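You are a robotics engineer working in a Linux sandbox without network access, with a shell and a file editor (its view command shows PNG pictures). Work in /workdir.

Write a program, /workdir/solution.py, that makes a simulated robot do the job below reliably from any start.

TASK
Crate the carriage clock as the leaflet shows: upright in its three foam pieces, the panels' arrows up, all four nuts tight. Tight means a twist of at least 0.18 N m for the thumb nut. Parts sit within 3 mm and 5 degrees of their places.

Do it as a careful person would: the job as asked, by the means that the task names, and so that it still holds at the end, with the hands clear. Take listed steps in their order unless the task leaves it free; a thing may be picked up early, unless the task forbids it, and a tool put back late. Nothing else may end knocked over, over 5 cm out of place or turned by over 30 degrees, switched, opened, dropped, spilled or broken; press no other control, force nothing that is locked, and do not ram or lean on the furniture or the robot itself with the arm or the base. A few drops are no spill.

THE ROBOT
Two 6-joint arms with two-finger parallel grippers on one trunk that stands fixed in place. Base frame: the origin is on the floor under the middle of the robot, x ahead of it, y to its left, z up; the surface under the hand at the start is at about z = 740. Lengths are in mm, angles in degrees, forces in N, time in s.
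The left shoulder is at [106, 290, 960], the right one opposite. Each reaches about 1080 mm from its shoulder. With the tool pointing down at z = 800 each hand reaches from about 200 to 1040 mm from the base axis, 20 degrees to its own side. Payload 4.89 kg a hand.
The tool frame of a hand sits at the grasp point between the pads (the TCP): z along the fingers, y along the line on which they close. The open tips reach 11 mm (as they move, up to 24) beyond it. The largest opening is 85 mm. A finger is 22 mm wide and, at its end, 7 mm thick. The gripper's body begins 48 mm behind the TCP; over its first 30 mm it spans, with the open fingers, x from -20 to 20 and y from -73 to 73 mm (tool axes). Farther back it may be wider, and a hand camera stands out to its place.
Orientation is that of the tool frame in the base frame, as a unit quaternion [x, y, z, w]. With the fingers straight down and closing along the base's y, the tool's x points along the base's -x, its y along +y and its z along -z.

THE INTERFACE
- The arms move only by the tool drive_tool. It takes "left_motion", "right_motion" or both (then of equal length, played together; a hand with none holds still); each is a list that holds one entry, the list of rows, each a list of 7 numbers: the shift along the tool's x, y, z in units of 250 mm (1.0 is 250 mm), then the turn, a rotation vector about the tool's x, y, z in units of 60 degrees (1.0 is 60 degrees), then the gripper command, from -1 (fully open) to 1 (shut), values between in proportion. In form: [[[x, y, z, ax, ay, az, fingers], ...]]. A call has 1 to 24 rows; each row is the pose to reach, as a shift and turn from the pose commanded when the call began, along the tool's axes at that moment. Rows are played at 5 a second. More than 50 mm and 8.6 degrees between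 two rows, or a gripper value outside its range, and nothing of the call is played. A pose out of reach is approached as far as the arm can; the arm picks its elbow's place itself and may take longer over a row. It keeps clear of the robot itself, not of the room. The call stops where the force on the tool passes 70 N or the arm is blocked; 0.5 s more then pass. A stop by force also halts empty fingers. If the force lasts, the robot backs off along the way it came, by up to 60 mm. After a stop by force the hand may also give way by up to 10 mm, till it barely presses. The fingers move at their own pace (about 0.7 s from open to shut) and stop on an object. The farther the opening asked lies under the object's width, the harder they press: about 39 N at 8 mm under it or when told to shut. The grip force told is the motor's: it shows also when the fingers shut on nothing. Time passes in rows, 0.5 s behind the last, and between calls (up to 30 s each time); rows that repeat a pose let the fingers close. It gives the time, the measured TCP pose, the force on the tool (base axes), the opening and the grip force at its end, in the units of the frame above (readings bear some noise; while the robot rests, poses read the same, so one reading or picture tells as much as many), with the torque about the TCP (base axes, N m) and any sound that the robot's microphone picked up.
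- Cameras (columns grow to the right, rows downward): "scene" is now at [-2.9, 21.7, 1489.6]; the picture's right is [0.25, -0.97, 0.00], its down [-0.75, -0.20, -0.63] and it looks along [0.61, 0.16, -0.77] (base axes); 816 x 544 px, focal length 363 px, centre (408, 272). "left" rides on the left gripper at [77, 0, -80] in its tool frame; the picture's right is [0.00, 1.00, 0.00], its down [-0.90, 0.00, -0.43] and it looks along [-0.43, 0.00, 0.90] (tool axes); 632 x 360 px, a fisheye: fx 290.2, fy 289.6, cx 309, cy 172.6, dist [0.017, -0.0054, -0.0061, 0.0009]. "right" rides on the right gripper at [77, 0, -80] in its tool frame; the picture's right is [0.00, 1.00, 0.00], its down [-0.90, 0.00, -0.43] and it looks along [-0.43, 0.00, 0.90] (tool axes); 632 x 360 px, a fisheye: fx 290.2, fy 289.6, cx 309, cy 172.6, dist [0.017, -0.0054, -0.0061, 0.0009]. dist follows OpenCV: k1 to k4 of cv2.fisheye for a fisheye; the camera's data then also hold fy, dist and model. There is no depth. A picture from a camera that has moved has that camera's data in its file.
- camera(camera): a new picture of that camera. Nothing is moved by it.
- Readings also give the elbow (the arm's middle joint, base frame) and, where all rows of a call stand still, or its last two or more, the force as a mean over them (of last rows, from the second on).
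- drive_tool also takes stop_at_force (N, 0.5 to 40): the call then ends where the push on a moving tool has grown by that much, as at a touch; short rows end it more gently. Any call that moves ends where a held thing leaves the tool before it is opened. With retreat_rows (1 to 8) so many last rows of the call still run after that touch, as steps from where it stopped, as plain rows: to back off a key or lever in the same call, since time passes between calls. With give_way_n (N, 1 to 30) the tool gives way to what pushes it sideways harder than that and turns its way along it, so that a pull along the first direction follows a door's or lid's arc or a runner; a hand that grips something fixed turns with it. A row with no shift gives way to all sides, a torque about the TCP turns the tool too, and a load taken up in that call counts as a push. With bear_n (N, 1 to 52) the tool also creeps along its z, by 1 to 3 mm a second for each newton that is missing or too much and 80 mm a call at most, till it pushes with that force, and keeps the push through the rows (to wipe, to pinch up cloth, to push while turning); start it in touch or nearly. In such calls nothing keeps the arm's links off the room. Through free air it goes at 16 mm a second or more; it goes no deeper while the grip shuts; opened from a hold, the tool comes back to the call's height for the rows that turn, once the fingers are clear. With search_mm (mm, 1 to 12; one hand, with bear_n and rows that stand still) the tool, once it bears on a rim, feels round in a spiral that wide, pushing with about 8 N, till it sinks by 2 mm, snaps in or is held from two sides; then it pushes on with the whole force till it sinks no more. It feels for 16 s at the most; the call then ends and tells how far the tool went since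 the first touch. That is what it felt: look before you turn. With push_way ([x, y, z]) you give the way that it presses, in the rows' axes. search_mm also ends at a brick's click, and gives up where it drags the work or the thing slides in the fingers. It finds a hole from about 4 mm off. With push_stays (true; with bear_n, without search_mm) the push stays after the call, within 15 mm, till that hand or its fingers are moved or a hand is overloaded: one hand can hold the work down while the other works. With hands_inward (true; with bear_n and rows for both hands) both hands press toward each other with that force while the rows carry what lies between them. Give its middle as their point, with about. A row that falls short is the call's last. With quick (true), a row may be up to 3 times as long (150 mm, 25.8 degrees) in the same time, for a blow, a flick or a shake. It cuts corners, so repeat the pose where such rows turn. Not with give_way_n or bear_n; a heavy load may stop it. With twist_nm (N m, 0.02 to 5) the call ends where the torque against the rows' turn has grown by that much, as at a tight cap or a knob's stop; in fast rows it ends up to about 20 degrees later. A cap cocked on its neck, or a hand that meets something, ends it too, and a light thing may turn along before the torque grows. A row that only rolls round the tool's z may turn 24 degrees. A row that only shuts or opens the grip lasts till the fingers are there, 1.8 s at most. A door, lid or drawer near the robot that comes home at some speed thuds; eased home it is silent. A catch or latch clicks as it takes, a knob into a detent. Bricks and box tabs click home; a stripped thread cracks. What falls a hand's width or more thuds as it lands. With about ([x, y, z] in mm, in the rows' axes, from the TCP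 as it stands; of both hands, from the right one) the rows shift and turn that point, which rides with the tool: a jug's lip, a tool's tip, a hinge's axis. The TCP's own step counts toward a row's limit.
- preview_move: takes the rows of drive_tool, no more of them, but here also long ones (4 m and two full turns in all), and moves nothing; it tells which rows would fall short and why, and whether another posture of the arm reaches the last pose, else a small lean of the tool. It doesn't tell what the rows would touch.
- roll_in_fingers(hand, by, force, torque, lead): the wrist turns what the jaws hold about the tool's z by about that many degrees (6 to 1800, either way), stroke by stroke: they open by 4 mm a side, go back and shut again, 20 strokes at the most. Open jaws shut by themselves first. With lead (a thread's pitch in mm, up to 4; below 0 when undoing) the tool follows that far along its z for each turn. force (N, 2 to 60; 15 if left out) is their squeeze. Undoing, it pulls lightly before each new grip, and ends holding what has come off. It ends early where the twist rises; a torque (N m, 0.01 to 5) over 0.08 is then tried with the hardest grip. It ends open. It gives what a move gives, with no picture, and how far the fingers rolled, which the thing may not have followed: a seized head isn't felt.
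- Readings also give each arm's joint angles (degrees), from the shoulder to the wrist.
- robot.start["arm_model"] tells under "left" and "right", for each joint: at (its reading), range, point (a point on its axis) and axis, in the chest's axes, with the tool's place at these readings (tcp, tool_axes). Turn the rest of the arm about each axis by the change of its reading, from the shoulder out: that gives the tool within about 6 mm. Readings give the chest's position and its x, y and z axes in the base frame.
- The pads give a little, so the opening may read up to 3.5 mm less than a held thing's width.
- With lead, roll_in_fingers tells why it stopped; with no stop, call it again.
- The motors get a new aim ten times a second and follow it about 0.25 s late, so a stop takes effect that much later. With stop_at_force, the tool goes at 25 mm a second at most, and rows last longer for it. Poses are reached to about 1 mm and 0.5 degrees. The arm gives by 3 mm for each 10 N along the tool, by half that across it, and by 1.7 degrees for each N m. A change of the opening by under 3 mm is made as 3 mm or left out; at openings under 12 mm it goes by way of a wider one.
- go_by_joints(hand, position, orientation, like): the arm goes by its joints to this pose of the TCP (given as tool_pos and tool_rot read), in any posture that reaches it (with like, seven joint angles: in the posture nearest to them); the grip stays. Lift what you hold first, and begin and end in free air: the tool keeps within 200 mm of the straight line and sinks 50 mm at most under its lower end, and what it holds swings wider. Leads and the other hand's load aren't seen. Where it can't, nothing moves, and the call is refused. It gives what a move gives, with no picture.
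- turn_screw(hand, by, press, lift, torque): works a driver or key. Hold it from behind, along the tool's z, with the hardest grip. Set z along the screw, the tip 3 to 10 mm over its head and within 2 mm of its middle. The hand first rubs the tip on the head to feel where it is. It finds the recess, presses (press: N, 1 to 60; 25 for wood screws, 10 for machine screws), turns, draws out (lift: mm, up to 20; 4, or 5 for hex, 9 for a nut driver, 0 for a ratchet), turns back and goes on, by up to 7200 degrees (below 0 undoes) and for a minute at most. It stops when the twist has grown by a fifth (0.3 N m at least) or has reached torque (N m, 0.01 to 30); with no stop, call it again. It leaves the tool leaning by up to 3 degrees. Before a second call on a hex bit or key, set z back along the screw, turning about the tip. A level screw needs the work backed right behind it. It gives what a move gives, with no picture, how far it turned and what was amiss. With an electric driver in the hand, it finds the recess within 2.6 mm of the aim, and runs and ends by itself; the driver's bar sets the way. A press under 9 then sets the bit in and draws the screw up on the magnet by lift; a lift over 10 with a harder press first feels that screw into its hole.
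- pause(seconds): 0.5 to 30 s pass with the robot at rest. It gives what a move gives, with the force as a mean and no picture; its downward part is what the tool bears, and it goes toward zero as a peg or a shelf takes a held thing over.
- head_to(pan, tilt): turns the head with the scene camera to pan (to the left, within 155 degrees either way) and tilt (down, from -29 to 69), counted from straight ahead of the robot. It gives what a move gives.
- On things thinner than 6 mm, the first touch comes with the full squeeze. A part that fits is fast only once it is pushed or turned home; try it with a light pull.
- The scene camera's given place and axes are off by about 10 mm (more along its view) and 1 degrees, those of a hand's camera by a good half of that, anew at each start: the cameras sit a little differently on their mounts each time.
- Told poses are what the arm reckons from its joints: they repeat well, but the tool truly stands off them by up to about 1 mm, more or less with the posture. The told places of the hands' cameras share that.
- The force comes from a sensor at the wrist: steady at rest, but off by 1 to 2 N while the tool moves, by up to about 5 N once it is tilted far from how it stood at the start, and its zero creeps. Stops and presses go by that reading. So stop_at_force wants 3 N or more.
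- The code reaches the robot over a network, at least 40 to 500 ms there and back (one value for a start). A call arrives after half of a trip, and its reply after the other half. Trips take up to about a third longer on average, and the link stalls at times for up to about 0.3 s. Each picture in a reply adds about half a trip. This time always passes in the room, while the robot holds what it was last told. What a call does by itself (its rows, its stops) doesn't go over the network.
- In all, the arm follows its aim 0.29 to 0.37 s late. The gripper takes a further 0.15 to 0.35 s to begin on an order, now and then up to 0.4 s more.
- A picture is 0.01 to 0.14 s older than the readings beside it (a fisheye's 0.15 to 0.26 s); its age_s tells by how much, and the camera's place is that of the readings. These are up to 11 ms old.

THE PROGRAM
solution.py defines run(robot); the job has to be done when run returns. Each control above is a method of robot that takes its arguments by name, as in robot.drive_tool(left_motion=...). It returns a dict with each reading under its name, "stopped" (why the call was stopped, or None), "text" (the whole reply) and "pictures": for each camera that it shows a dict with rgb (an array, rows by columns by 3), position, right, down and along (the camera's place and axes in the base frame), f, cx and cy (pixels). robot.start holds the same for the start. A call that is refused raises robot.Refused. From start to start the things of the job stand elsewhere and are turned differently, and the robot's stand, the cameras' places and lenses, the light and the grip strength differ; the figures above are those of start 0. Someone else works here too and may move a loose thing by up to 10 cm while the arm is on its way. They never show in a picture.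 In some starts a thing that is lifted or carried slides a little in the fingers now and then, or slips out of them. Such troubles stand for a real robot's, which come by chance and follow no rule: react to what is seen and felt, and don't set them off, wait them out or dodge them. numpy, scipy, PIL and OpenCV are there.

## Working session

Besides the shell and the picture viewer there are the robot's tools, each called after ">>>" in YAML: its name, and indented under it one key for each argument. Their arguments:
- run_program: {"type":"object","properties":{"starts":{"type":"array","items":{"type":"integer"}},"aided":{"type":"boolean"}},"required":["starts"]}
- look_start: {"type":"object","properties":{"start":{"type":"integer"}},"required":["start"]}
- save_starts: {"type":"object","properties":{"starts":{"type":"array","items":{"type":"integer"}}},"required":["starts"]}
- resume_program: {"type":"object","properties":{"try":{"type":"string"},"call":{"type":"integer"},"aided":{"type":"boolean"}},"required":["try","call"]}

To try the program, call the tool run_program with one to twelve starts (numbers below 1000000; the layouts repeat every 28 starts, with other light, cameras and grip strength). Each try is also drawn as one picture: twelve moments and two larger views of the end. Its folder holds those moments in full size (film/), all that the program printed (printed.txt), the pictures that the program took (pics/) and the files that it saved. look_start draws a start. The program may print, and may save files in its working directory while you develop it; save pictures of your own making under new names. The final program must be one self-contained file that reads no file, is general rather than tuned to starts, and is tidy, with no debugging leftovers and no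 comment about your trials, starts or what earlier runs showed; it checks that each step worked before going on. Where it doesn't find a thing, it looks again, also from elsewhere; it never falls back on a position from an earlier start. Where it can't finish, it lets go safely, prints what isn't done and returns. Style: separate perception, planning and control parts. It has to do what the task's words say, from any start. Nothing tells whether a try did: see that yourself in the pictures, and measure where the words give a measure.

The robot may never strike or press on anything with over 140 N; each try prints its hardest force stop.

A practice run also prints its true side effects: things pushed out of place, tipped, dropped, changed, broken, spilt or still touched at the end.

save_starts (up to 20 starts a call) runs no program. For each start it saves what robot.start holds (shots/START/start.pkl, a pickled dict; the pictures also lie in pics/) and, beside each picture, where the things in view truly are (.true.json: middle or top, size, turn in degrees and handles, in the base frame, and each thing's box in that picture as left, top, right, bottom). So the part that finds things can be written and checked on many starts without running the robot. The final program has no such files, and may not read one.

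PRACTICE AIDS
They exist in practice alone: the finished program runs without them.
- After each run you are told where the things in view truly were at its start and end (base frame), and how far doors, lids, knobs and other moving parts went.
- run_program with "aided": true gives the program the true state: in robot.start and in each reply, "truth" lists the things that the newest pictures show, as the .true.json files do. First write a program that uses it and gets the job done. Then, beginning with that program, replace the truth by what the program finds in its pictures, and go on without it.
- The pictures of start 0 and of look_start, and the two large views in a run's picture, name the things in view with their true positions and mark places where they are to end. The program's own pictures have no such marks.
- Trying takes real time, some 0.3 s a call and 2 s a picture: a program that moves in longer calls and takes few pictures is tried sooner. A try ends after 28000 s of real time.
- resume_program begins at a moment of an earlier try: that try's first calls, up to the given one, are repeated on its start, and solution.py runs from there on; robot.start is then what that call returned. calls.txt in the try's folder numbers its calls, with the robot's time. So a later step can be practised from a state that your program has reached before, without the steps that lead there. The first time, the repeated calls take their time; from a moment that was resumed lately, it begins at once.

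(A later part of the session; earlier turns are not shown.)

```bash
cd /workdir && cat src/f_reach.py src/g_grasps.py src/i_control.py
```

```text
from e_scene import *


# ======================================================================
# Planning: what the arms can reach
# ======================================================================

WRIST_BACK, WRIST_RADIUS = 242.0, 60.0


class Chain:
    """The kinematics of one arm, in the base frame."""

    MARGINS = np.array([5.0, 5.0, 14.0, 5.0, 5.0, 6.0])

    def __init__(self, model, chest):
        self.moving = [k for k, (low, high) in enumerate(model["range"]) if low < high]
        self.zero = np.array(model["at"])[self.moving]
        self.low, self.high = np.array(model["range"])[self.moving].T
        self.points = apply(chest, model["point"])[self.moving]
        self.axes = unit(np.array(model["axis"])[self.moving] @ chest[:3, :3].T)
        self.tool = chest @ pose(model["tcp"], np.transpose(model["tool_axes"]))
        self.yaw_signs = np.sign([self.axes[0, 2], -self.axes[5] @ self.tool[:3, 2]])
        self.shoulder = self.points[0]
        self.home = np.array([450.0, self.shoulder[1] / 2, 1000.0])

    def stretch(self, tool):
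        """A rough cost of how far out and across the arm has to reach; infinite where it surely can't."""
        distance = np.linalg.norm(tool[:3, 3] - WRIST_BACK * tool[:3, 2] - self.shoulder)
        across = max(0.0, -tool[1, 3] * np.sign(self.shoulder[1]))
        return math.inf if distance > 950 else (distance / 800) ** 4 + (across / 150) ** 2

    def wrist_points(self, joints):
        """Points along the middle of the wrist's links."""
        tool, points, _ = self.forward(joints)
        points[5] = backed(tool, WRIST_BACK)[:3, 3]
        return points_along(np.stack([points[2:5], points[3:6]], 1), 6).reshape(-1, 3)[3:]

    def forward(self, joints):
        """The tool's pose, and a point and the direction of each joint's axis."""
        turns = spin(self.axes * (joints - self.zero)[:, None])
        T, points, axes = np.eye(4), [], []
        for point, axis, turn in zip(self.points, self.axes, turns):
            points.append(apply(T, point))
            axes.append(T[:3, :3] @ axis)
            T = T @ pose(point - turn @ point, turn)
        return T @ self.tool, np.array(points), np.array(axes)

    def solve(self, target):
        """Joint angles for a tool pose, in the posture of the start; None where it is out of reach."""
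        if math.isinf(self.stretch(target)):
            return None
        joints = self.zero.copy()
        joints[5] += self.yaw_signs[1] * wrap(heading_of(target) - heading_of(self.tool))
        for _ in range(25):
            T, points, axes = self.forward(joints)
            error = np.concatenate([target[:3, 3] - T[:3, 3], 4 * rotvec_of(target[:3, :3] @ T[:3, :3].T)])
            if np.abs(error).max() < 1.0:
                joints[5] = wrap(joints[5])
                inside = (joints > self.low + self.MARGINS) & (joints < self.high - self.MARGINS)
                return joints if inside.all() else None
            J = np.vstack([np.radians(np.cross(axes, T[:3, 3] - points)).T, 4 * axes.T])
            step = np.linalg.solve(J.T @ J + 0.02 * np.eye(6), J.T @ error)
            joints = joints + step * min(1.0, 25.0 / np.abs(step).max())
            joints[2] = max(joints[2], 8.0)
        return None

    def turn_between(self, start, goal):
        """The change of heading that takes the wrist from one pose to another without unwinding."""
        turn = wrap(heading_of(goal) - heading_of(start))
        a, b = self.solve(start), self.solve(goal)
        if a is None or b is None:
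            return turn
        by_joints = self.yaw_signs @ (b - a)[[0, 5]]
        return by_joints + wrap(turn - by_joints)


def leg(start, goal, turn, step):
    """Tool poses along a straight line, eased at both ends, with the heading changing by the given turn."""
    heading, lean, swing = heading_of(start), lean_of(start), lean_of(goal) - lean_of(start)
    way = goal[:3, 3] - start[:3, 3]
    rows = max(np.linalg.norm(way) / step, (abs(turn) + np.linalg.norm(swing)) / 7.5)
    speeds = np.ones(max(1, math.ceil(rows)))
    if rows > 0.3:
        speeds = np.concatenate([[0.4], speeds, [0.4, 0.1]])
    return [tool_pose(start[:3, 3] + share * way, heading + share * turn, lean + share * swing)
            for share in np.cumsum(speeds) / speeds.sum()]
from f_reach import *


# ======================================================================
# Planning: the leaflet's steps, and the ways to hold each part
# ======================================================================

@dataclass(eq=False)
class Slot:
    """A part's place in the base's frame, whose y points away from the robot."""
    kind: str
    T: np.ndarray
    entry: float                  # the height over its seat at which the part begins to slide in
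    play: tuple = (3.0, 5.0)      # how far off and turned it may sit, so that the next parts still fit
    bias: tuple = (0.0, 0.0)      # where to aim within its play

    @property
    def over_rods(self):
        """The height over its seat at which the part is level with the rods' ends."""
        return ROD_TOP_Z - self.T[2, 3] - SHAPES[self.kind].bounds[0, 2]


def leaflet():
    """The places in the leaflet's order; of like ones, those far from the robot come first."""
    corners = [(k, *ROD_XY[k]) for k in (3, 2, 0, 1)]
    sides = [(0, ROD_OFFSET, 0), (-ROD_OFFSET, 0, 90), (ROD_OFFSET, 0, 90), (0, -ROD_OFFSET, 0)]
    return [Slot("cradle", flat_pose(0, 0, DECK_Z), 10, (1.2, 0.9)),
            Slot("clock", flat_pose(0, 0, 38), 22),
            Slot("collar", flat_pose(0, 0, 60), 53, (1.4, 1.0)),
            *[Slot("post", flat_pose(x, y, 81, 90 * k), 146, bias=0.5 * np.sign((x, y))) for k, x, y in corners],
            *[Slot("panel", flat_pose(x, y, DECK_Z, yaw), 110) for x, y, yaw in sides],
            Slot("pad", flat_pose(0, 0, 114), 22),
            Slot("top", flat_pose(0, 0, 136), 36),
            *[Slot("bar", flat_pose(0, y, 142), 30) for y in (ROD_OFFSET, -ROD_OFFSET)],
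            *[Slot("nut", flat_pose(x, y, 154), 18) for _, x, y in corners]]


@dataclass
class Hold:
    """How a kind of part is taken. Foam is held from inside its holes, so that it keeps its shape."""
    width: float          # the opening while it is held
    openings: tuple       # on the way in and out
    top: float            # the height of the face that the fingers reach over
    depths: tuple         # and how far they do
    turns: tuple          # directions of the closing axis
    leans: tuple = (0, 15, 30)
    slides: tuple = (0,)  # along the part, from its middle
    shallow: tuple = (0,)  # of a leaning hand: toward its own side of the part
    inside: bool = False
    weight: float = 0.7


QUARTERS, HALVES, ANY_TURN = (0, 90, 180, 270), (0, 180), tuple(range(0, 360, 15))
HOLDS = {
    "cradle": Hold(41, (15,), 34, (17,), QUARTERS, inside=True),
    "collar": Hold(41, (24,), 54, (7,), QUARTERS, inside=True),
    "pad": Hold(77, (58,), 20, (10,), (90, 270), (0, 15), inside=True),
    "clock": Hold(48, (68, 58), 67, (30, 45), QUARTERS, (0, 15, 30, 45), shallow=(0, 10), weight=3.8),
    "post": Hold(30, (48, 38), 55, (19, 35, 50, 66), QUARTERS, (0, 10, 20, 30, 40, 50, 60, 75, 90),
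                 shallow=(0, 7, 15)),
    "panel": Hold(6, (22, 14), 109, (19,), HALVES, (0, 10, 20, 30), (0, -20, 20)),
    "top": Hold(18, (36,), 20, (12.5,), HALVES, weight=1.6),
    "bar": Hold(24, (42, 32), 12, (10,), HALVES, slides=(0, -25, 25)),
    "nut": Hold(27, (44, 35), NUT_HEIGHT, (10,), ANY_TURN, (0, 15, 30, 45), shallow=(0, 4)),
}


def symmetries(kind):
    """The turns that leave a part looking the same."""
    if kind == "post":
        return [pose(), END_OVER_END]
    turns = {"clock": (0,), "top": (0,), "cradle": QUARTERS, "collar": QUARTERS, "nut": ANY_TURN[::2]}
    return [pose(rot=rot_z(turn)) for turn in turns.get(kind, HALVES)]


def resting_poses(kind):
    """How a part can be left on the bench, each with a cost: upright, or on its side on the way to that."""
    shape = SHAPES[kind]
    turns = [(0, pose())] + [(0, END_OVER_END)] * (kind == "post")
    if kind in ("post", "clock", "nut"):
        turns += [(14, pose(rot=rot_y(90) @ rot_z(roll))) for roll in (ANY_TURN if kind == "nut" else QUARTERS)]
    turns = [(cost, T @ pose(-shape.centre)) for cost, T in turns]
    return [(cost, shifted(T, -UP * apply(T, shape.hull)[:, 2].min())) for cost, T in turns]


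@dataclass(eq=False)
class Grasp:
    """The tool's pose in a part's frame."""
    T: np.ndarray
    lean: float
    cost: float
    plain: bool       # over the part's middle and at the least depth, as fits into the crate


@lru_cache(maxsize=None)
def grasps(kind):
    """The hand may lean about its closing axis, so the pads always lie flat on the part."""
    hold, part, found = HOLDS[kind], Body(kind, pose()), []
    leans = sorted({sign * lean for lean in hold.leans for sign in (1, -1)})
    for lean, depth, slide, shallow in itertools.product(leans, hold.depths, hold.slides, hold.shallow):
        if shallow and abs(lean) < 30:
            continue
        pad_z = hold.top - depth + 10 * math.cos(math.radians(lean)) + 11 * abs(math.sin(math.radians(lean)))
        pads = tool_pose((slide + shallow * np.sign(lean), 0, pad_z), 0, (0, lean, 0))
        cost = abs(slide) / 15 + shallow / 6 + (lean / 35) ** 2 * (depth == hold.depths[0])
        for turn in hold.turns:
            T = flat_pose(0, 0, 0, turn) @ backed(pads, tip_reach(hold.width) - 10)
            if clearance(hand_shape(hold.openings[-1]), T, [part]) > (-2 if hold.inside else 2.5):
                found.append(Grasp(T, lean, cost, depth == hold.depths[0] and not shallow))
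    if kind == "post":
        found += [replace(grasp, T=END_OVER_END @ grasp.T) for grasp in found]
    return found
from h_planner import *


# ======================================================================
# Control: the arms
# ======================================================================

ROWS_PER_CALL = 20


class Link:
    """The robot's calls, and its newest readings."""

    def __init__(self, robot):
        self.robot = robot
        self.readings = dict(robot.start)

    def call(self, name, **arguments):
        reply = getattr(self.robot, name)(**arguments)
        self.readings.update(reply)
        return reply

    def drive(self, paths, **options):
        """Play a list of tool poses for one arm or each of both; tells why it stopped early, if it did."""
        count = max(map(len, paths.values()))
        for part in np.array_split(np.arange(count), -(-count // ROWS_PER_CALL)):
            motions = {f"{arm.side}_motion": [arm.rows([path[min(k, len(path) - 1)] for k in part])]
                       for arm, path in paths.items()}
            stopped = self.call("drive_tool", **motions, **options)["stopped"]
            if stopped:
                return stopped
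        return None


class Arm:
    """One arm with its gripper and camera."""

    def __init__(self, link, side):
        self.link, self.side = link, side
        start = link.readings
        self.chain = Chain(start["arm_model"][side], pose(start["chest position"], np.transpose(start["chest axes"])))
        self.mount = Mount()
        self.grip = -1.0
        self.load = None

    def reading(self, name):
        return self.link.readings[f"{self.side}_{name}"]

    @property
    def tool(self):
        return pose(self.reading("tool_pos"), Rotation.from_quat(self.reading("tool_rot")).as_matrix())

    @property
    def opening(self):
        return float(self.reading("grip_width"))

    def rows(self, path):
        """Rows for drive_tool; a step that is too long for one row is cut short, and made up by the next."""
        rows, last = [], self.tool
        for goal in path:
            distance, angle = gap(last, goal)
            last = blend(last, goal, 1 / max(1.0, distance / 49.5, angle / 8.5))
            step = inv(self.tool) @ last
            rows.append([*map(float, step[:3, 3] / 250), *map(float, rotvec_of(step) / 60), self.grip])
        return rows

    def legs(self, waypoints, step=44.0):
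        return [leg(start, goal, self.chain.turn_between(start, goal), step)
                for start, goal in zip([self.tool, *waypoints], waypoints)]

    def move(self, *waypoints, step=44.0, **options):
        """Move along straight legs, as many of them in a call as fit."""
        legs = self.legs(waypoints, step)
        while legs:
            path = legs.pop(0)
            while legs and len(path) + len(legs[0]) <= ROWS_PER_CALL:
                path += legs.pop(0)
            stopped = self.link.drive({self: path}, **options)
            if stopped:
                return stopped
        return None

    def touch(self, *stretches, force=4.0):
        """Move along stretches (goal, mm a row) until the last goal or a touch."""
        path = [self.tool]
        for goal, step in stretches:
            start, (distance, angle) = path[-1], gap(path[-1], goal)
            count = max(1, math.ceil(distance / step), math.ceil(angle / 6))
            path += [blend(start, goal, k / count) for k in range(1, count + 1)]
        return self.link.drive({self: path[1:]}, stop_at_force=force)

    def rise(self, height, step=20.0):
        return self.move(shifted(self.tool, UP * height), step=step)

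    def feel_in(self, width, force=8.0):
        """Bear down on a rim and feel round for the hole; tells how far the tool sank."""
        start = self.tool
        way = [float(value) for value in -start[2, :3]]
        self.link.drive({self: [start] * 2}, bear_n=force, search_mm=width, push_way=way)
        return start[2, 3] - self.tool[2, 3]

    def ask_opening(self, opening):
        """Set the opening that the fingers take with the next move."""
        self.grip = float(np.clip(1 - 2 * opening / 85.0, -1, 1))

    def set_opening(self, opening):
        self.ask_opening(opening)
        if self.link.drive({self: [self.tool] * 2}):
            self.link.drive({self: [self.tool] * 2})

    def roll(self, angle, pitch, torque):
        reply = self.link.call("roll_in_fingers", hand=self.side, by=angle, lead=pitch, torque=torque)
        self.ask_opening(self.opening)
        return reply

    def look(self):
        picture = self.link.call("camera", camera=self.side)["pictures"][self.side]
        return View(picture, self.mount, self.tool, self.opening)
```

```bash
cd /workdir && cat src/h_planner.py
```

```text
from g_grasps import *


# ======================================================================
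# Planning: which hand takes which part, and along what route
# ======================================================================

HOVERS = (95.0, 42.0)       # how far behind a grasp the hand stops to look
HEADROOM = 15.0
MOST_LEAN = 62.0


class Skyline:
    """The height of the bodies over the bench, a little widened."""

    def __init__(self, bodies, widen=20):
        self.heights = np.full((130, 200), TABLE_Z)
        for body in bodies:
            corners, covered = body.corners, np.zeros(self.heights.shape, np.uint8)
            cv2.fillConvexPoly(covered, cv2.convexHull(np.int32(self._cells(corners)[::-1]).T.copy()), 1)
            self.heights = np.maximum(self.heights, covered * corners[:, 2].max())
        self.heights = ndimage.maximum_filter(self.heights, 2 * (widen // 10) + 1)

    def _cells(self, points):
        return tuple(np.clip(np.rint(points[..., k] / 10).astype(int) + first, 0, size - 1)
                     for k, first, size in ((0, 0, 130), (1, 100, 200)))

    def rise(self, points, floor=TABLE_Z):
        """By how much points have to rise to be over everything."""
        return float((np.maximum(self.heights[self._cells(points)], floor) - points[..., 2]).max())


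@dataclass(eq=False)
class Plan:
    """One hand takes a part and puts it into its slot, or, with no slot, upright on the bench."""
    side: str
    part: Body
    grasp: Grasp
    goal: np.ndarray = None     # the part's pose at the end, in the frame of the slot or the base frame
    slot: Slot = None
    opening_in: int = 0
    opening_out: int = 0

    @property
    def pick(self):
        return self.part.world @ self.grasp.T


def at_height(tool, z):
    return shifted(tool, UP * (z - tool[2, 3]))


def at_most(tool, x):
    return shifted(tool, (min(0.0, x - tool[0, 3]), 0, 0))


def strain(tool):
    """How awkward a tool pose is: best is straight down, with the camera on the robot's side."""
    lean = math.degrees(math.acos(np.clip(-tool[2, 2], -1, 1)))
    return math.inf if lean > MOST_LEAN else (lean / 25) ** 2 + (heading_of(tool) / 90) ** 2


def cheapest(options, judge, limit=math.inf):
    """Of (cost, option) pairs, the one whose cost is least once the judge has added to it."""
    best, chosen = limit, None
    for cost, option in sorted(options, key=lambda pair: pair[0]):
        if cost >= best:
            break
        total = cost + judge(option)
        if total < best:
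            best, chosen = total, option
    return best, chosen


class Planner:
    """Chooses grasps and routes for the scene as it is known."""

    def __init__(self, scene, chains):
        self.scene, self.chains = scene, chains
        self.failed_picks = []
        self._stations = {}

    @property
    def front(self):
        """Behind this x stand leaflets and other tall things: a hand goes there only straight ahead."""
        return self.scene.base.T[0, 3] if self.scene.base else 550.0

    def within_reach(self, side, tool):
        """A tool pose, drawn toward the arm's own side of the bench until the arm reaches it."""
        chain = self.chains[side]
        way = unit((chain.home - tool[:3, 3]) * (1, 1, 0))
        for distance in range(0, 500, 20):
            if chain.solve(shifted(tool, way * distance)) is not None:
                return shifted(tool, way * distance)
        return None

    @staticmethod
    def clear_height(skyline, tools, load, floor=TABLE_Z):
        """The height of the TCP at which the hand and its load pass over everything in some poses."""
        points = hand_shape(60).points[::5]
        if load:
            points = np.vstack([points, apply(load.T, load.shape.points[::4]), apply(load.T, load.shape.hull)])
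        return skyline.rise(place_all(np.array([at_height(tool, 0) for tool in tools]), points), floor) + HEADROOM

    def lifted(self, side, tool, load, skyline):
        """The pose over a tool pose from which the hand can come forward; None if it is out of reach."""
        way = leg(tool, at_most(tool, self.front), 0, 20)
        for floor in (TABLE_Z + 110, TABLE_Z):
            over = at_height(tool, max(tool[2, 3], self.clear_height(skyline, way, load, floor)))
            if self.chains[side].solve(over) is not None:
                return over
        return None

    def route(self, side, start, goal, load):
        """Waypoints from one tool pose to another: up, forward, across, back and down."""
        chain, skyline = self.chains[side], Skyline(self.scene.bodies)
        if np.linalg.norm((goal - start)[:2, 3]) < 12 and gap(start, goal)[1] < 6:
            return [at_height(goal if goal[2, 3] < start[2, 3] else start, max(start[2, 3], goal[2, 3])), goal]
        first, last = (self.lifted(side, tool, load, skyline) for tool in (start, goal))
        first, last = start if first is None else first, goal if last is None else last
        for front in self.front - np.arange(0, 200, 25):
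            a, b = at_most(first, front), at_most(last, front)
            z = self.clear_height(skyline, leg(a, b, chain.turn_between(a, b), 20), load, TABLE_Z + 110)
            a, b = at_height(a, max(z, a[2, 3])), at_height(b, max(z, b[2, 3]))
            if chain.solve(a) is not None and chain.solve(b) is not None:
                break
        points = [start]
        for point in (at_height(first, a[2, 3]) if first[0, 3] <= front else first, a, b, last, goal):
            if max(gap(points[-1], point)) > 0.5:
                points.append(point)
        return points[1:] or [goal]

    def station(self, side, part, grasp, tools):
        """What it costs to have the hand at a grasp and on the way there, and the opening to have."""
        key = side, part, np.round(tools[0], 2).tobytes()
        if key not in self._stations:
            others, load = self.scene.without(part), Body(part.kind, inv(grasp.T), True)
            cost, opening = self.cramp(tools, HOLDS[part.kind], others)
            if math.isfinite(cost):
                cost += self.stretch(side, tools, load, others)
            if math.isfinite(cost):
                cost += self.snag(tools[0], HOLDS[part.kind], others)
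            self._stations[key] = cost, opening
        return self._stations[key]

    @staticmethod
    def cramp(tools, hold, others):
        """The cost of too little room for the open hand, and the opening at which it is least."""
        best = (math.inf, 0)
        for opening in hold.openings:
            hand = hand_shape(opening)
            room = clearance(hand, tools[0], others, 6.0 if hold.inside else min(6.0, (opening - hold.width) / 2))
            if room > -2 and apply(tools[0], hand.hull)[:, 2].min() > TABLE_Z + 0.5:
                room = min(clearance(hand, tool, others, room) for tool in tools[1:])
                best = min(best, (0.1 * (6 - room) ** 2 + 8 * max(0.0, 1 - room), opening), key=lambda b: b[0])
            if room >= 4:
                break
        return best

    @staticmethod
    def snag(tool, hold, others):
        """The cost of what the shut fingers may catch on, at a grasp and straight over it."""
        room = 3.0
        for height in (0, 12, 28, 50, 80):
            room = clearance(hand_shape(hold.width), shifted(tool, UP * height), others, room)
            if room < -0.5:
                return math.inf
        return (3 - room) ** 2

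    def burden(self, part):
        """The cost of what lies on a part."""
        room = min(clearance(part.shape, shifted(part.world, UP * height), self.scene.without(part), -1.0)
                   for height in (10, 25, 50))
        return 3 * (-1 - room)

    def stretch(self, side, tools, load, others):
        """Infinite where the arm can't get to a grasp and away with the load; else the cost of clutter there."""
        chain = self.chains[side]
        joints = chain.solve(tools[0])
        if joints is None or chain.solve(tools[-2]) is None or self.lifted(side, tools[0], load, Skyline(others)) is None:
            return math.inf
        wrist = chain.wrist_points(joints)
        if Skyline(others, 50).rise(wrist) > -WRIST_RADIUS:
            return math.inf
        clutter = self.scene.clutter[np.linalg.norm(self.scene.clutter - tools[0][:3, 3], axis=1) < 400]
        near_hand = box_distance(apply(inv(tools[0]), clutter), hand_shape(40).solids) < 12
        near_wrist = cKDTree(wrist).query(clutter)[0] < WRIST_RADIUS + 10
        return min((near_hand | near_wrist).sum() / 25, 6.0)

    def judge_pick(self, plan):
        tools = [backed(plan.pick, distance) for distance in (0, 15, 28, *HOVERS[::-1])]
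        cost, plan.opening_in = self.station(plan.side, plan.part, plan.grasp, tools + [shifted(tools[-1], UP * 45)])
        alike = [np.abs(tools[0] - pick)[:3] < (0.3, 0.3, 0.3, 10) for pick in self.failed_picks]
        return cost + 6 * sum(test.all() for test in alike)

    def judge_place(self, plan):
        place = (self.scene.base.T @ plan.slot.T if plan.slot else pose()) @ plan.goal @ plan.grasp.T
        tools = [shifted(place, UP * height) for height in (0, 15, 40, 60)]
        cost, plan.opening_out = self.station(plan.side, plan.part, plan.grasp, tools)
        return cost

    def awkward(self, side, tool):
        return strain(tool) + self.chains[side].stretch(tool)

    def picks(self, parts, busy):
        """Every way to take one of some parts in which the hand doesn't lean too far, with a first cost."""
        self._stations = {}
        burdens = {part: self.burden(part) for part in parts}
        for side, part in itertools.product(self.chains, parts):
            for grasp in grasps(part.kind):
                cost = grasp.cost + self.awkward(side, part.world @ grasp.T) + 0.7 * (side != busy)
                cost += burdens[part] - min(burdens.values())
                if math.isfinite(cost):
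                    yield cost, Plan(side, part, grasp)

    def straight_in(self, parts, slot, busy):
        """The best way to take one of some parts and put it into a slot, and its cost."""
        options, target = [], self.scene.base.T @ slot.T
        for cost, plan in self.picks(parts, busy):
            if abs(plan.grasp.lean) <= (0 if slot.kind == "nut" else 30) and plan.grasp.plain:
                for turn in symmetries(slot.kind):
                    more = abs(plan.grasp.lean) / 4 + 1.5 * self.awkward(plan.side, target @ turn @ plan.grasp.T)
                    options.append((cost + more, replace(plan, goal=turn, slot=slot)))

        def judge(plan):
            cost = self.judge_pick(plan)
            return cost + self.judge_place(plan) if math.isfinite(cost) else cost

        return cheapest(options, judge)

    def free_spots(self, part, count=14):
        """Places for a part on the bench, with room round them and in easy reach of both arms, with their costs."""
        radius = np.linalg.norm(part.shape.bounds[1, :2])
        spots = self.scene.bare_spots(radius + 18)
        room = np.min([box_distance(apply(inv(body.world), spots), body.shape.bounds[None])
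                       for body in self.scene.without(part)], 0) - radius
        costs = np.linalg.norm((spots[:, :2] - (540, 0)) / (150, 250), axis=1) + 100 / np.clip(room, 1, 70)
        costs[(room < 10) | (spots[:, 0] > self.front + 40)] = np.inf
        chosen = []
        for k in np.argsort(costs)[:np.isfinite(costs).sum()]:
            if len(chosen) < count and all(np.linalg.norm(spots[k] - spots[j]) > 35 for j in chosen):
                chosen.append(k)
        return [(costs[k], spots[k]) for k in chosen]

    def put_down(self, plan, spots):
        """The best place to stand a part that is taken as planned, and its cost."""
        options = []
        for extra, rest in resting_poses(plan.part.kind):
            if math.isfinite(strain(rest @ plan.grasp.T)):
                for (cost, spot), yaw in itertools.product(spots, range(0, 360, 30)):
                    goal = flat_pose(*spot, yaw) @ rest
                    cost += extra + self.awkward(plan.side, goal @ plan.grasp.T)
                    options.append((cost, replace(plan, goal=goal, slot=None)))

        def judge(option):
            others = self.scene.without(plan.part)
            return self.judge_place(option) if clearance(plan.part.shape, option.goal, others) > 10 else math.inf

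        return cheapest(options, judge)

    def by_way_of_bench(self, parts, busy):
        """The best way to stand one of some parts on the bench, to be taken anew, and its cost."""
        whole, spots = {}, {part: self.free_spots(part) for part in parts}
        parts = [part for part in parts if spots[part]]

        def least_to_come(plan):
            return (plan.grasp.lean / 25) ** 2 + spots[plan.part][0][0]

        def judge(plan):
            cost = self.judge_pick(plan)
            if math.isfinite(cost):
                more, whole[plan] = self.put_down(plan, spots[plan.part])
                cost += more - least_to_come(plan)
            return cost

        cost, plan = cheapest([(cost + least_to_come(plan), plan) for cost, plan in self.picks(parts, busy)], judge)
        return cost, whole.get(plan)

    def next_move(self, parts, slot, busy):
        """A plan that brings one of some parts into a slot, or nearer to it; None if there is none."""
        cost, plan = self.straight_in([part for part in parts if abs(part.world[2, 2]) > 0.96], slot, busy)
        if cost > 20 and slot.kind != "panel":
            other_cost, other = self.by_way_of_bench(parts, busy)
            if other_cost + 10 < cost:
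                cost, plan = other_cost, other
        self.cost = cost  # dev
        return plan

    def in_the_way(self):
        """The loose parts that lie in or on the base."""
        inside = Body("room", self.scene.base.T, shape=Shape([block(166, 166, DECK_Z - 4, ROD_TOP_Z)]))
        return [part for part in self.scene.bodies if part.kind in HOLDS and not part.sits_on
                and clearance(part.shape, part.T, [inside]) < 3]
```

```bash
cd /workdir && cat src/j_job.py; cat dev/trace.py; cat dev/mk
```

```text
from i_control import *


# ======================================================================
# Control: the job
# ======================================================================

PARKED = {"left": tool_pose((400, 700, 1080)), "right": tool_pose((400, -700, 1080))}
SURVEY_ROWS = ((400, 5), (510, 20), (640, 15), (780, 0))     # x and lean of the tool
SURVEY_Z, SURVEY_APART = 1060.0, 560.0
THREAD_PITCH, NUT_TORQUE = 1.0, 0.3


class Setback(Exception):
    """A step that did not work; with a place, things there have to be looked for anew."""

    def __init__(self, reason, place=None):
        super().__init__(reason)
        self.place = place


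class Unfinished(Exception):
    """A step that did not work in several attempts."""


class Job:
    """Packs the crate, one hand at a time."""

    def __init__(self, robot):
        self.link = Link(robot)
        self.arms = {side: Arm(self.link, side) for side in PARKED}
        self.scene = Scene()
        self.planner = Planner(self.scene, {side: arm.chain for side, arm in self.arms.items()})
        self.to_do = leaflet()
        self.arm = None         # the one at work
        self.surveys = 0

    def run(self):
        self.scene.begin(self.survey())
        self.search_bench("base")
        self.search_bench("post", rounds=1)
        while self.to_do:
            self.pack(self.to_do[0])
            self.to_do.pop(0)

    def finish(self):
        """Let go of what is held, and take the hands clear."""
        if self.arm and self.arm.load:
            self.put_back()
        self.park()

    # ---------------------------------------------------------------- moving about

    def park(self):
        if self.arm:
            arm, self.arm = self.arm, None
            arm.move(*self.planner.route(arm.side, arm.tool, PARKED[arm.side], None))

    def work_with(self, side):
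        """Bring one arm to work with the other out of its way, and let it see for itself where the crate is."""
        if self.arm is not self.arms[side]:
            self.park()
            self.arm = self.arms[side]
            self.travel(self.planner.within_reach(side, tool_pose(self.scene.base.T[:3, 3] + (-40, 0, 230))))
            self.see_crate()

    def travel(self, goal):
        """Go over everything to a tool pose; the way down to it stops at a touch."""
        arm = self.arm
        for _ in range(3):
            points = [arm.tool] + self.planner.route(arm.side, arm.tool, goal, arm.load)
            down = points[-2][2, 3] > goal[2, 3] + 1 and np.linalg.norm((goal - points[-2])[:2, 3]) < 3
            stopped = arm.move(*points[1:len(points) - down]) or down and arm.touch((goal, 40), force=5)
            if not stopped:
                return
            if "held thing" not in stopped:
                arm.rise(30)
            if arm.load:
                self.see_load()
            if "held thing" not in stopped:
                break
        raise Setback("the way was blocked", arm.tool[:3, 3])

    # ---------------------------------------------------------------- looking

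    def survey(self):
        """Both hands take pictures all over the bench, each time from other places."""
        self.park()
        shift, heading = ((0, 0), (-100, 50), (50, -50))[self.surveys % 3]
        self.surveys += 1
        views = {arm: [] for arm in self.arms.values()}
        for column, y in enumerate((600, 390, 180)):
            for x, lean in SURVEY_ROWS[::-1 if column % 2 else 1]:
                paths = {}
                for arm, offset, sign in zip(views, (0, -SURVEY_APART), (1, -1)):
                    tool = tool_pose((x, y + offset + shift, SURVEY_Z), sign * heading, (0, lean, 0))
                    paths[arm] = arm.legs([self.planner.within_reach(arm.side, tool)])[0]
                self.link.drive(paths)
                for arm in views:
                    views[arm].append(arm.look())
        self.link.drive({arm: arm.legs([PARKED[arm.side]])[0] for arm in views})
        return list(views.values())

    def search_bench(self, kind, rounds=3):
        """Survey the bench anew while things of a kind are missing."""
        for _ in range(rounds):
            if self.scene.lacking(kind):
                self.scene.search(sum(self.survey(), []), kind if kind != "base" else None)
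        if not self.scene.base:
            raise Unfinished("the crate's base was not found")

    def look_around(self, place):
        """Pictures of a place from several sides."""
        views = []
        for heading, back, z in ((0, -50, 1010), (-80, 50, 1000), (-40, 90, 1020), (0, 40, 970), (40, 90, 1020), (80, 50, 1000)):
            tool = at_height(tool_pose(place, heading) @ pose((back, 0, 0)), z + 70 * bool(self.arm.load))
            self.travel(self.planner.within_reach(self.arm.side, at_most(tool, self.planner.front)))
            views.append(self.arm.look())
        return views

    def see_crate(self, view=None):
        """Find out where the crate stands; tells whether one view was enough."""
        if self.scene.track_crate([view or self.arm.look()], self.arm.load):
            return True
        views = self.look_around(self.scene.base.T[:3, 3])
        if not self.scene.track_crate(views, self.arm.load) and not self.scene.find_crate(views):
            raise Setback("the crate is not where it was")
        return False

    def see_load(self):
        """Find out how the held part lies in the fingers."""
        arm, hold = self.arm, HOLDS[self.arm.load.kind]
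        view = arm.look()
        worth = self.scene.track_load(arm.load, view, hold.inside)
        if not (worth > GONE if hold.inside else abs(arm.opening - hold.width) < 4):
            kind, arm.load = arm.load.kind, None
            arm.set_opening(hold.openings[0])
            raise Setback(f"the {kind} left the fingers", arm.tool[:3, 3])
        return view

    # ---------------------------------------------------------------- handling

    def fetch(self, plan):
        """Go to a part, look at it closely, take it and lift it."""
        self.work_with(plan.side)
        self.approach(plan)
        self.take(plan)
        self.lift(plan)

    def approach(self, plan):
        arm, part, views = self.arm, plan.part, []
        arm.ask_opening(plan.opening_in)
        self.travel(backed(plan.pick, HOVERS[0]))
        for hover in HOVERS:
            planned = plan.pick
            if views and arm.touch((backed(planned, hover), 40)):
                self.draw_back(plan, f"something lies over the {part.kind}")
            views.append(arm.look())
            if self.scene.track(part, views) < SEEN:
                self.draw_back(plan, f"the {part.kind} is not where it was")
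            if max(gap(planned, plan.pick)) > 6:
                arm.move(backed(arm.tool, HOVERS[0] + 5 - hover), step=15)
                raise Setback(f"the {part.kind} lies otherwise than planned")

    def take(self, plan):
        arm, part, hold = self.arm, plan.part, HOLDS[plan.part.kind]
        arm.touch((backed(plan.pick, 30), 6), (backed(plan.pick, 12), 20), (plan.pick, 3))
        short = (inv(plan.pick) @ arm.tool)[:3, 3]
        note("  short", short)  # dev
        if np.linalg.norm(short) > 4:
            self.draw_back(plan, f"the fingers did not get to the {part.kind}")
        arm.set_opening(hold.width if hold.inside else 0)
        if abs(arm.opening - hold.width) > 4:
            arm.set_opening(plan.opening_in)
            self.draw_back(plan, f"the fingers did not close on the {part.kind}")
        self.taken_from = arm.tool
        arm.load = Body(part.kind, inv(plan.grasp.T @ pose(short * (1, 0, 1))), True)

    def lift(self, plan):
        """Lift what was taken over everything, unless something else hangs on it."""
        arm, part = self.arm, plan.part
        over = self.planner.lifted(arm.side, arm.tool, arm.load, Skyline(self.scene.without(part)))
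        stopped = arm.touch((shifted(arm.tool, UP * 40) if over is None else over, 30), force=3.2 + HOLDS[part.kind].weight)
        if stopped and "held thing" not in stopped:
            arm.touch((self.taken_from, 4), force=8)
            arm.set_opening(plan.opening_in)
            arm.load = None
            self.draw_back(plan, f"the {part.kind} is caught")
        self.scene.bodies.remove(part)
        self.see_load()

    def draw_back(self, plan, reason):
        """Take the open hand away from a part, which is then looked for anew and taken otherwise."""
        self.planner.failed_picks.append(plan.pick)
        behind = -(inv(plan.pick) @ self.arm.tool)[2, 3]
        self.arm.move(backed(self.arm.tool, np.clip(HOVERS[0] - behind, 5, 70)), step=15)
        raise Setback(reason, plan.part.centre)

    def let_go(self, opening):
        """Open the hand and lift it off; gives the part as a body of the scene."""
        arm = self.arm
        part = Body(arm.load.kind, arm.tool @ arm.load.T)
        arm.set_opening(opening)
        arm.load = None
        self.scene.bodies.append(part)
        arm.move(shifted(arm.tool, UP * 25), shifted(arm.tool, UP * 60), step=15)
        return part

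    def stand_on_bench(self, plan):
        arm = self.arm
        self.travel(shifted(plan.goal @ inv(arm.load.T), UP * 25))
        self.see_load()
        goal = plan.goal @ inv(arm.load.T)
        arm.touch((shifted(goal, UP * 10), 5), (shifted(goal, -UP * 6), 1.5), force=3)
        note("  stands", (arm.tool - goal)[:3, 3])  # dev
        part = self.let_go(plan.opening_out)
        part.T = set_down(part.kind, plan.goal[None])[0][0]

    def put_back(self):
        """Return the held part to where it was taken."""
        arm = self.arm
        arm.move(*self.planner.route(arm.side, arm.tool, shifted(self.taken_from, UP * 35), arm.load))
        arm.touch((self.taken_from, 3))
        return self.let_go(HOLDS[arm.load.kind].openings[-1])

    def aim(self, plan):
        """The tool's pose when the held part is in its slot."""
        slot = plan.slot
        return self.scene.base.T @ shifted(slot.T, (*slot.bias, 0)) @ self.scene.room_for(slot) @ plan.goal @ inv(self.arm.load.T)

    def line_up(self, plan):
        """Bring the held part from over the rods to just over its slot, by pictures that show both."""
        arm, slot = self.arm, plan.slot
        self.travel(shifted(self.aim(plan), UP * (slot.over_rods + 22)))
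        for look in range(4):
            view = self.see_load()
            if slot.kind != "top" and not self.see_crate(view):
                self.travel(shifted(self.aim(plan), UP * (slot.over_rods + 22)))
                continue
            goal = shifted(self.aim(plan), UP * (slot.entry + 11))
            off = np.linalg.norm((goal - arm.tool)[:2, 3]) + gap(goal, arm.tool)[1]
            note("  off", off, (goal - arm.tool)[:3, 3])  # dev
            if abs(arm.tool[2, 3] - goal[2, 3]) < 5 and (off < 1.2 or look == 3):
                return
            if arm.touch((at_height(goal, max(arm.tool[2, 3] - 3, goal[2, 3] + 6)), 4), (goal, 40), force=5):
                arm.rise(20)
                self.see_load()
                raise Setback(f"something is in the {slot.kind}'s way", goal[:3, 3])

    def slide_in(self, plan, aside):
        """Lower the held part into its slot, feeling for the way where it sticks; tells whether it got in."""
        arm, slot, goal = self.arm, plan.slot, self.aim(plan) @ pose((aside, 0, 0))
        foam = HOLDS[slot.kind].inside
        enough = 10.0 if slot.kind == "nut" else 3.5
        for attempt in range(4):
            height = arm.tool[2, 3] - goal[2, 3]
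            levels = [(slot.entry + 6, 3), (slot.entry - 6, 2), (11, 40), (-1 if foam else -2.5, 2)]
            arm.touch(*[(shifted(goal, UP * z), step) for z, step in levels if z < min(height, slot.entry + 7)],
                      force=4 + 2 * min(attempt, 1))
            height = arm.tool[2, 3] - goal[2, 3]
            note("  height", height)  # dev
            if height < enough or foam or slot.kind == "clock":
                return height < enough
            if arm.feel_in(2 + attempt) < 2 and attempt:
                return False
            goal = at_height(arm.tool, goal[2, 3])
            if arm.tool[2, 3] - goal[2, 3] < enough:
                return True
        return False

    def insert(self, plan):
        arm, slot = self.arm, plan.slot
        for aside in (0, 0, 1.5, -1.5):
            self.line_up(plan)
            if self.slide_in(plan, aside):
                return
            arm.touch((at_height(arm.tool, self.aim(plan)[2, 3] + slot.over_rods + 22), 40), force=12)
        raise Setback(f"the {slot.kind} did not go in")

    def run_down(self, slot):
        """Turn a nut that sits on its rod until it is tight."""
        arm = self.arm
        for _ in range(5):
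            reply = arm.roll(1080, THREAD_PITCH, NUT_TORQUE)
            note(reply["text"][-700:])  # dev
            if reply["stopped"]:
                return

    def check(self, part, slot):
        """Look whether a part that was let go sits in its slot; in doubt, from several sides."""
        if self.scene.seat(part, slot, [self.arm.look()]):
            return
        views = self.look_around(self.scene.base.T[:3, 3])
        if not self.scene.seat(part, slot, views):
            self.scene.search(views, slot.kind)
            raise Setback(f"the {slot.kind} does not sit right")

    def pack(self, slot):
        """Fill one slot, with as many attempts as are sensible."""
        scene = self.scene
        for _ in range(10):
            try:
                if not scene.loose(slot.kind):
                    self.search_bench(slot.kind, rounds=1)
                side = self.arm and self.arm.side
                intruders = [part for part in self.planner.in_the_way() if part.kind != slot.kind]
                plan = intruders and self.planner.by_way_of_bench(intruders, side)[1]
                plan = plan or self.planner.next_move(scene.loose(slot.kind), slot, side)
                if not plan:
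                    raise Setback(f"no way was found to take the {slot.kind}")
                self.fetch(plan)
                if not plan.slot:
                    self.stand_on_bench(plan)
                    continue
                self.insert(plan)
                if slot.kind == "nut":
                    self.run_down(slot)
                return self.check(self.let_go(plan.opening_out), slot)
            except Setback as setback:
                print(f"{slot.kind}: {setback}")
                self.recover(setback, slot.kind)
        raise Unfinished(f"the {slot.kind} could not be put in")

    def recover(self, setback, kind):
        if self.arm and self.arm.load:
            self.put_back()
        if self.arm and setback.place is not None:
            try:
                self.scene.search(self.look_around(setback.place), kind)
            except Setback as another:
                print(another)


def run(robot):
    job = Job(robot)
    try:
        job.run()
    except (Unfinished, robot.Refused) as trouble:
        print(f"Stopped: {trouble}.")
    job.finish()
    print("Not done: " + ", ".join(slot.kind for slot in job.to_do) if job.to_do else "The clock is crated.")
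import pickle, time, traceback, builtins
np.set_printoptions(suppress=True,precision=2,linewidth=170)
LOG=open('log.txt','w'); T0=time.time(); JOB=[None]; NC=[0]; NV=[0]; PENDING=[]
def note(*a): builtins.print(*[round(float(x),2) if isinstance(x,(float,np.floating)) else x for x in a],file=LOG,flush=True)
def snapshot(job):
    s=job.scene
    return dict(bodies=[(b.kind,b.T,bool(b.sits_on)) for b in s.bodies],clutter=s.clutter,bare=s.bare,mounts={h:(a.mount.T,a.mount.tint) for h,a in job.arms.items()},
        grips={h:a.grip for h,a in job.arms.items()},arm=job.arm and job.arm.side,to_do=len(job.to_do),surveys=job.surveys,call=NC[0],start=job.start0)
def flush_views():
    job=JOB[0]
    for name,pic,v,load in PENDING:
        pickle.dump(dict(pic=pic,tool=v.tool,w=v.opening,mount=(v.mount.T,v.mount.tint),bodies=[(b.kind,b.world,False) for b in job.scene.bodies]+([(load.kind,load.T,True)] if load else [])),open(name,'wb'))
    PENDING.clear()
_call=Link.call; CMD={}; GOAL={}; _print=builtins.print; NP=[0]
def print(*a):
    note('PRINT',*a); NP[0]+=1
    if NP[0]<3 or str(a[0]).startswith(('Not done','The clock','Stopped','Trace')): _print(*a)
def L(x): return '['+' '.join('%.1f'%v for v in x)+']'
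def call(self,name,**kw):
    flush_views()
    for h,a in JOB[0].arms.items(): CMD.setdefault(h,a.tool)
    r=_call(self,name,**kw); NC[0]+=1
    if name!='camera':
        h='left' if 'left_motion' in kw or kw.get('hand')=='left' else 'right'; err=''
        for g,a in JOB[0].arms.items():
            if g+'_motion' in kw and not r['stopped'] and 'bear_n' not in kw:
                row=np.array(kw[g+'_motion'][0][-1]); CMD[g]=CMD[g]@pose(row[:3]*250,spin(row[3:6]*60))
                if g==h and g in GOAL: err='e%s c%s a%.1f'%(L((a.tool-GOAL[g])[:3,3]),L((a.tool-CMD[g])[:3,3]),gap(a.tool,GOAL[g])[1])
            elif g==h: CMD[g]=a.tool
        opts=' '.join('%s=%s'%(k.replace('stop_at_force','saf'),v) for k,v in kw.items() if 'motion' not in k and k not in('hand','push_way'))
        extra={k:v for k,v in r.items() if not k.startswith(('left','right','chest','head','stopped','stops so')) and k not in('t','text','pictures','truth')}
        stop=(r['stopped'] or '').replace('the force on the tool changed by as much as was asked','TOUCH').replace('stopped in row ','r').split('; the commanded')[0]
        note('   #%d'%NC[0],name[:5],h[0],opts,len(kw.get(h+'_motion',[[]])[0]),'t',r['t'],L(r[h+'_tool_pos']),'F'+L(r[h+'_force']),'w',r[h+'_grip_width'],r[h+'_finger_force'],stop[:150],extra or '',err,'M',r[h+'_ft_torque'])
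    self.last=r
    return r
Link.call=call
_rows=Arm.rows
def rows(self,path): GOAL[self.side]=path[-1]; return _rows(self,path)
Arm.rows=rows
_look=Arm.look
def look(self):
    v=_look(self); NV[0]+=1; note('  view',NV[0],self.side[0])
    PENDING.append(('v%03d.pkl'%NV[0],self.link.last['pictures'][self.side],v,self.load)); return v
Arm.look=look
def wrap_method(cls,name,before=None,after=None):
    f=getattr(cls,name)
    def g(self,*a,**k):
        if before: before(self,*a,**k)
        try: r=f(self,*a,**k)
        except Setback as e:
            if name in('fetch','insert','check','stand_on_bench'): note('SETBACK',name,e)
            raise
        if after: after(self,r,*a,**k)
        return r
    setattr(cls,name,g)
def on_pack(job,slot):
    n=19-len(job.to_do); note('=====',n,slot.kind,'call',NC[0],'t',job.link.readings['t'],'real %.0f'%(time.time()-T0)); pickle.dump(snapshot(job),open('state_%02d.pkl'%n,'wb'))
def on_fetch(job,p):
    note('== plan',p.part.kind,p.side,'slot' if p.slot else 'bench %s'%p.goal[:3,3],np.int_(p.part.centre),'tilt %.0f'%tilt_of(p.part.world),'lean',p.grasp.lean,'heading %.0f'%heading_of(p.pick),'open',p.opening_in,p.opening_out,'cost',getattr(job.planner,'cost',0))
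def on_found(sc,r,*a,**k):
    note('FOUND lacking',{k:sc.lacking(k) for k in LOOKS if sc.lacking(k)},'low',[(b.kind,round(b.worth,2),tuple(np.int_(b.centre).tolist())) for b in sc.bodies if getattr(b,'worth',1)<SURE and not b.sits_on])
wrap_method(Job,'pack',on_pack); wrap_method(Job,'fetch',on_fetch)
for n in ('insert','check','stand_on_bench'): wrap_method(Job,n)
wrap_method(Scene,'begin',None,on_found); wrap_method(Scene,'search',None,on_found)
_init=Job.__init__
def init(self,robot):
    JOB[0]=self
    if RESUME:
        st=pickle.load(open(RESUME,'rb')); 
        for k in ('arm_model','chest position','chest axes'): robot.start.setdefault(k,st['start'][k])
    _init(self,robot); self.start0={k:v for k,v in robot.start.items() if k in('arm_model','chest position','chest axes')}
    if RESUME:
        s=self.scene; s.bodies=[Body(k,T) for k,T,_ in st['bodies']]; s.clutter,s.bare=st['clutter'],st['bare']
        for b,(_,_,on) in zip(s.bodies,st['bodies']): b.sits_on=s.base if on else None
        for h,a in self.arms.items(): a.mount.T,a.mount.tint=st['mounts'][h]; a.grip=st['grips'][h]
        self.arm=self.arms.get(st['arm']); self.to_do=self.to_do[-st['to_do']:]; self.surveys=st['surveys']; NC[0]=st['call']
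        s.begin=lambda views:None; survey=self.survey
        def skip(): self.survey=survey
        self.survey=skip
Job.__init__=init
_pack=Job.pack
def pack(self,slot):
    if 19-len(self.to_do)>=STOP: raise Unfinished('dev stop')
    return _pack(self,slot)
Job.pack=pack
_run=run
def run(robot):
    try: _run(robot)
    except Exception:
        note(traceback.format_exc()); print(traceback.format_exc()[-600:])
    flush_views(); note('END t',JOB[0].link.readings['t'],'real %.0f'%(time.time()-T0)); pickle.dump(snapshot(JOB[0]),open('state_end.pkl','wb'))
#!/bin/bash
# mk [STOP] [RESUME state file] [extra.py]: traced dev build
cd /workdir; echo "STOP=${1:-99}; RESUME='${2}'" > /tmp/cfg.py; dev/py dev/build.py /tmp/cfg.py dev/trace.py $3
```

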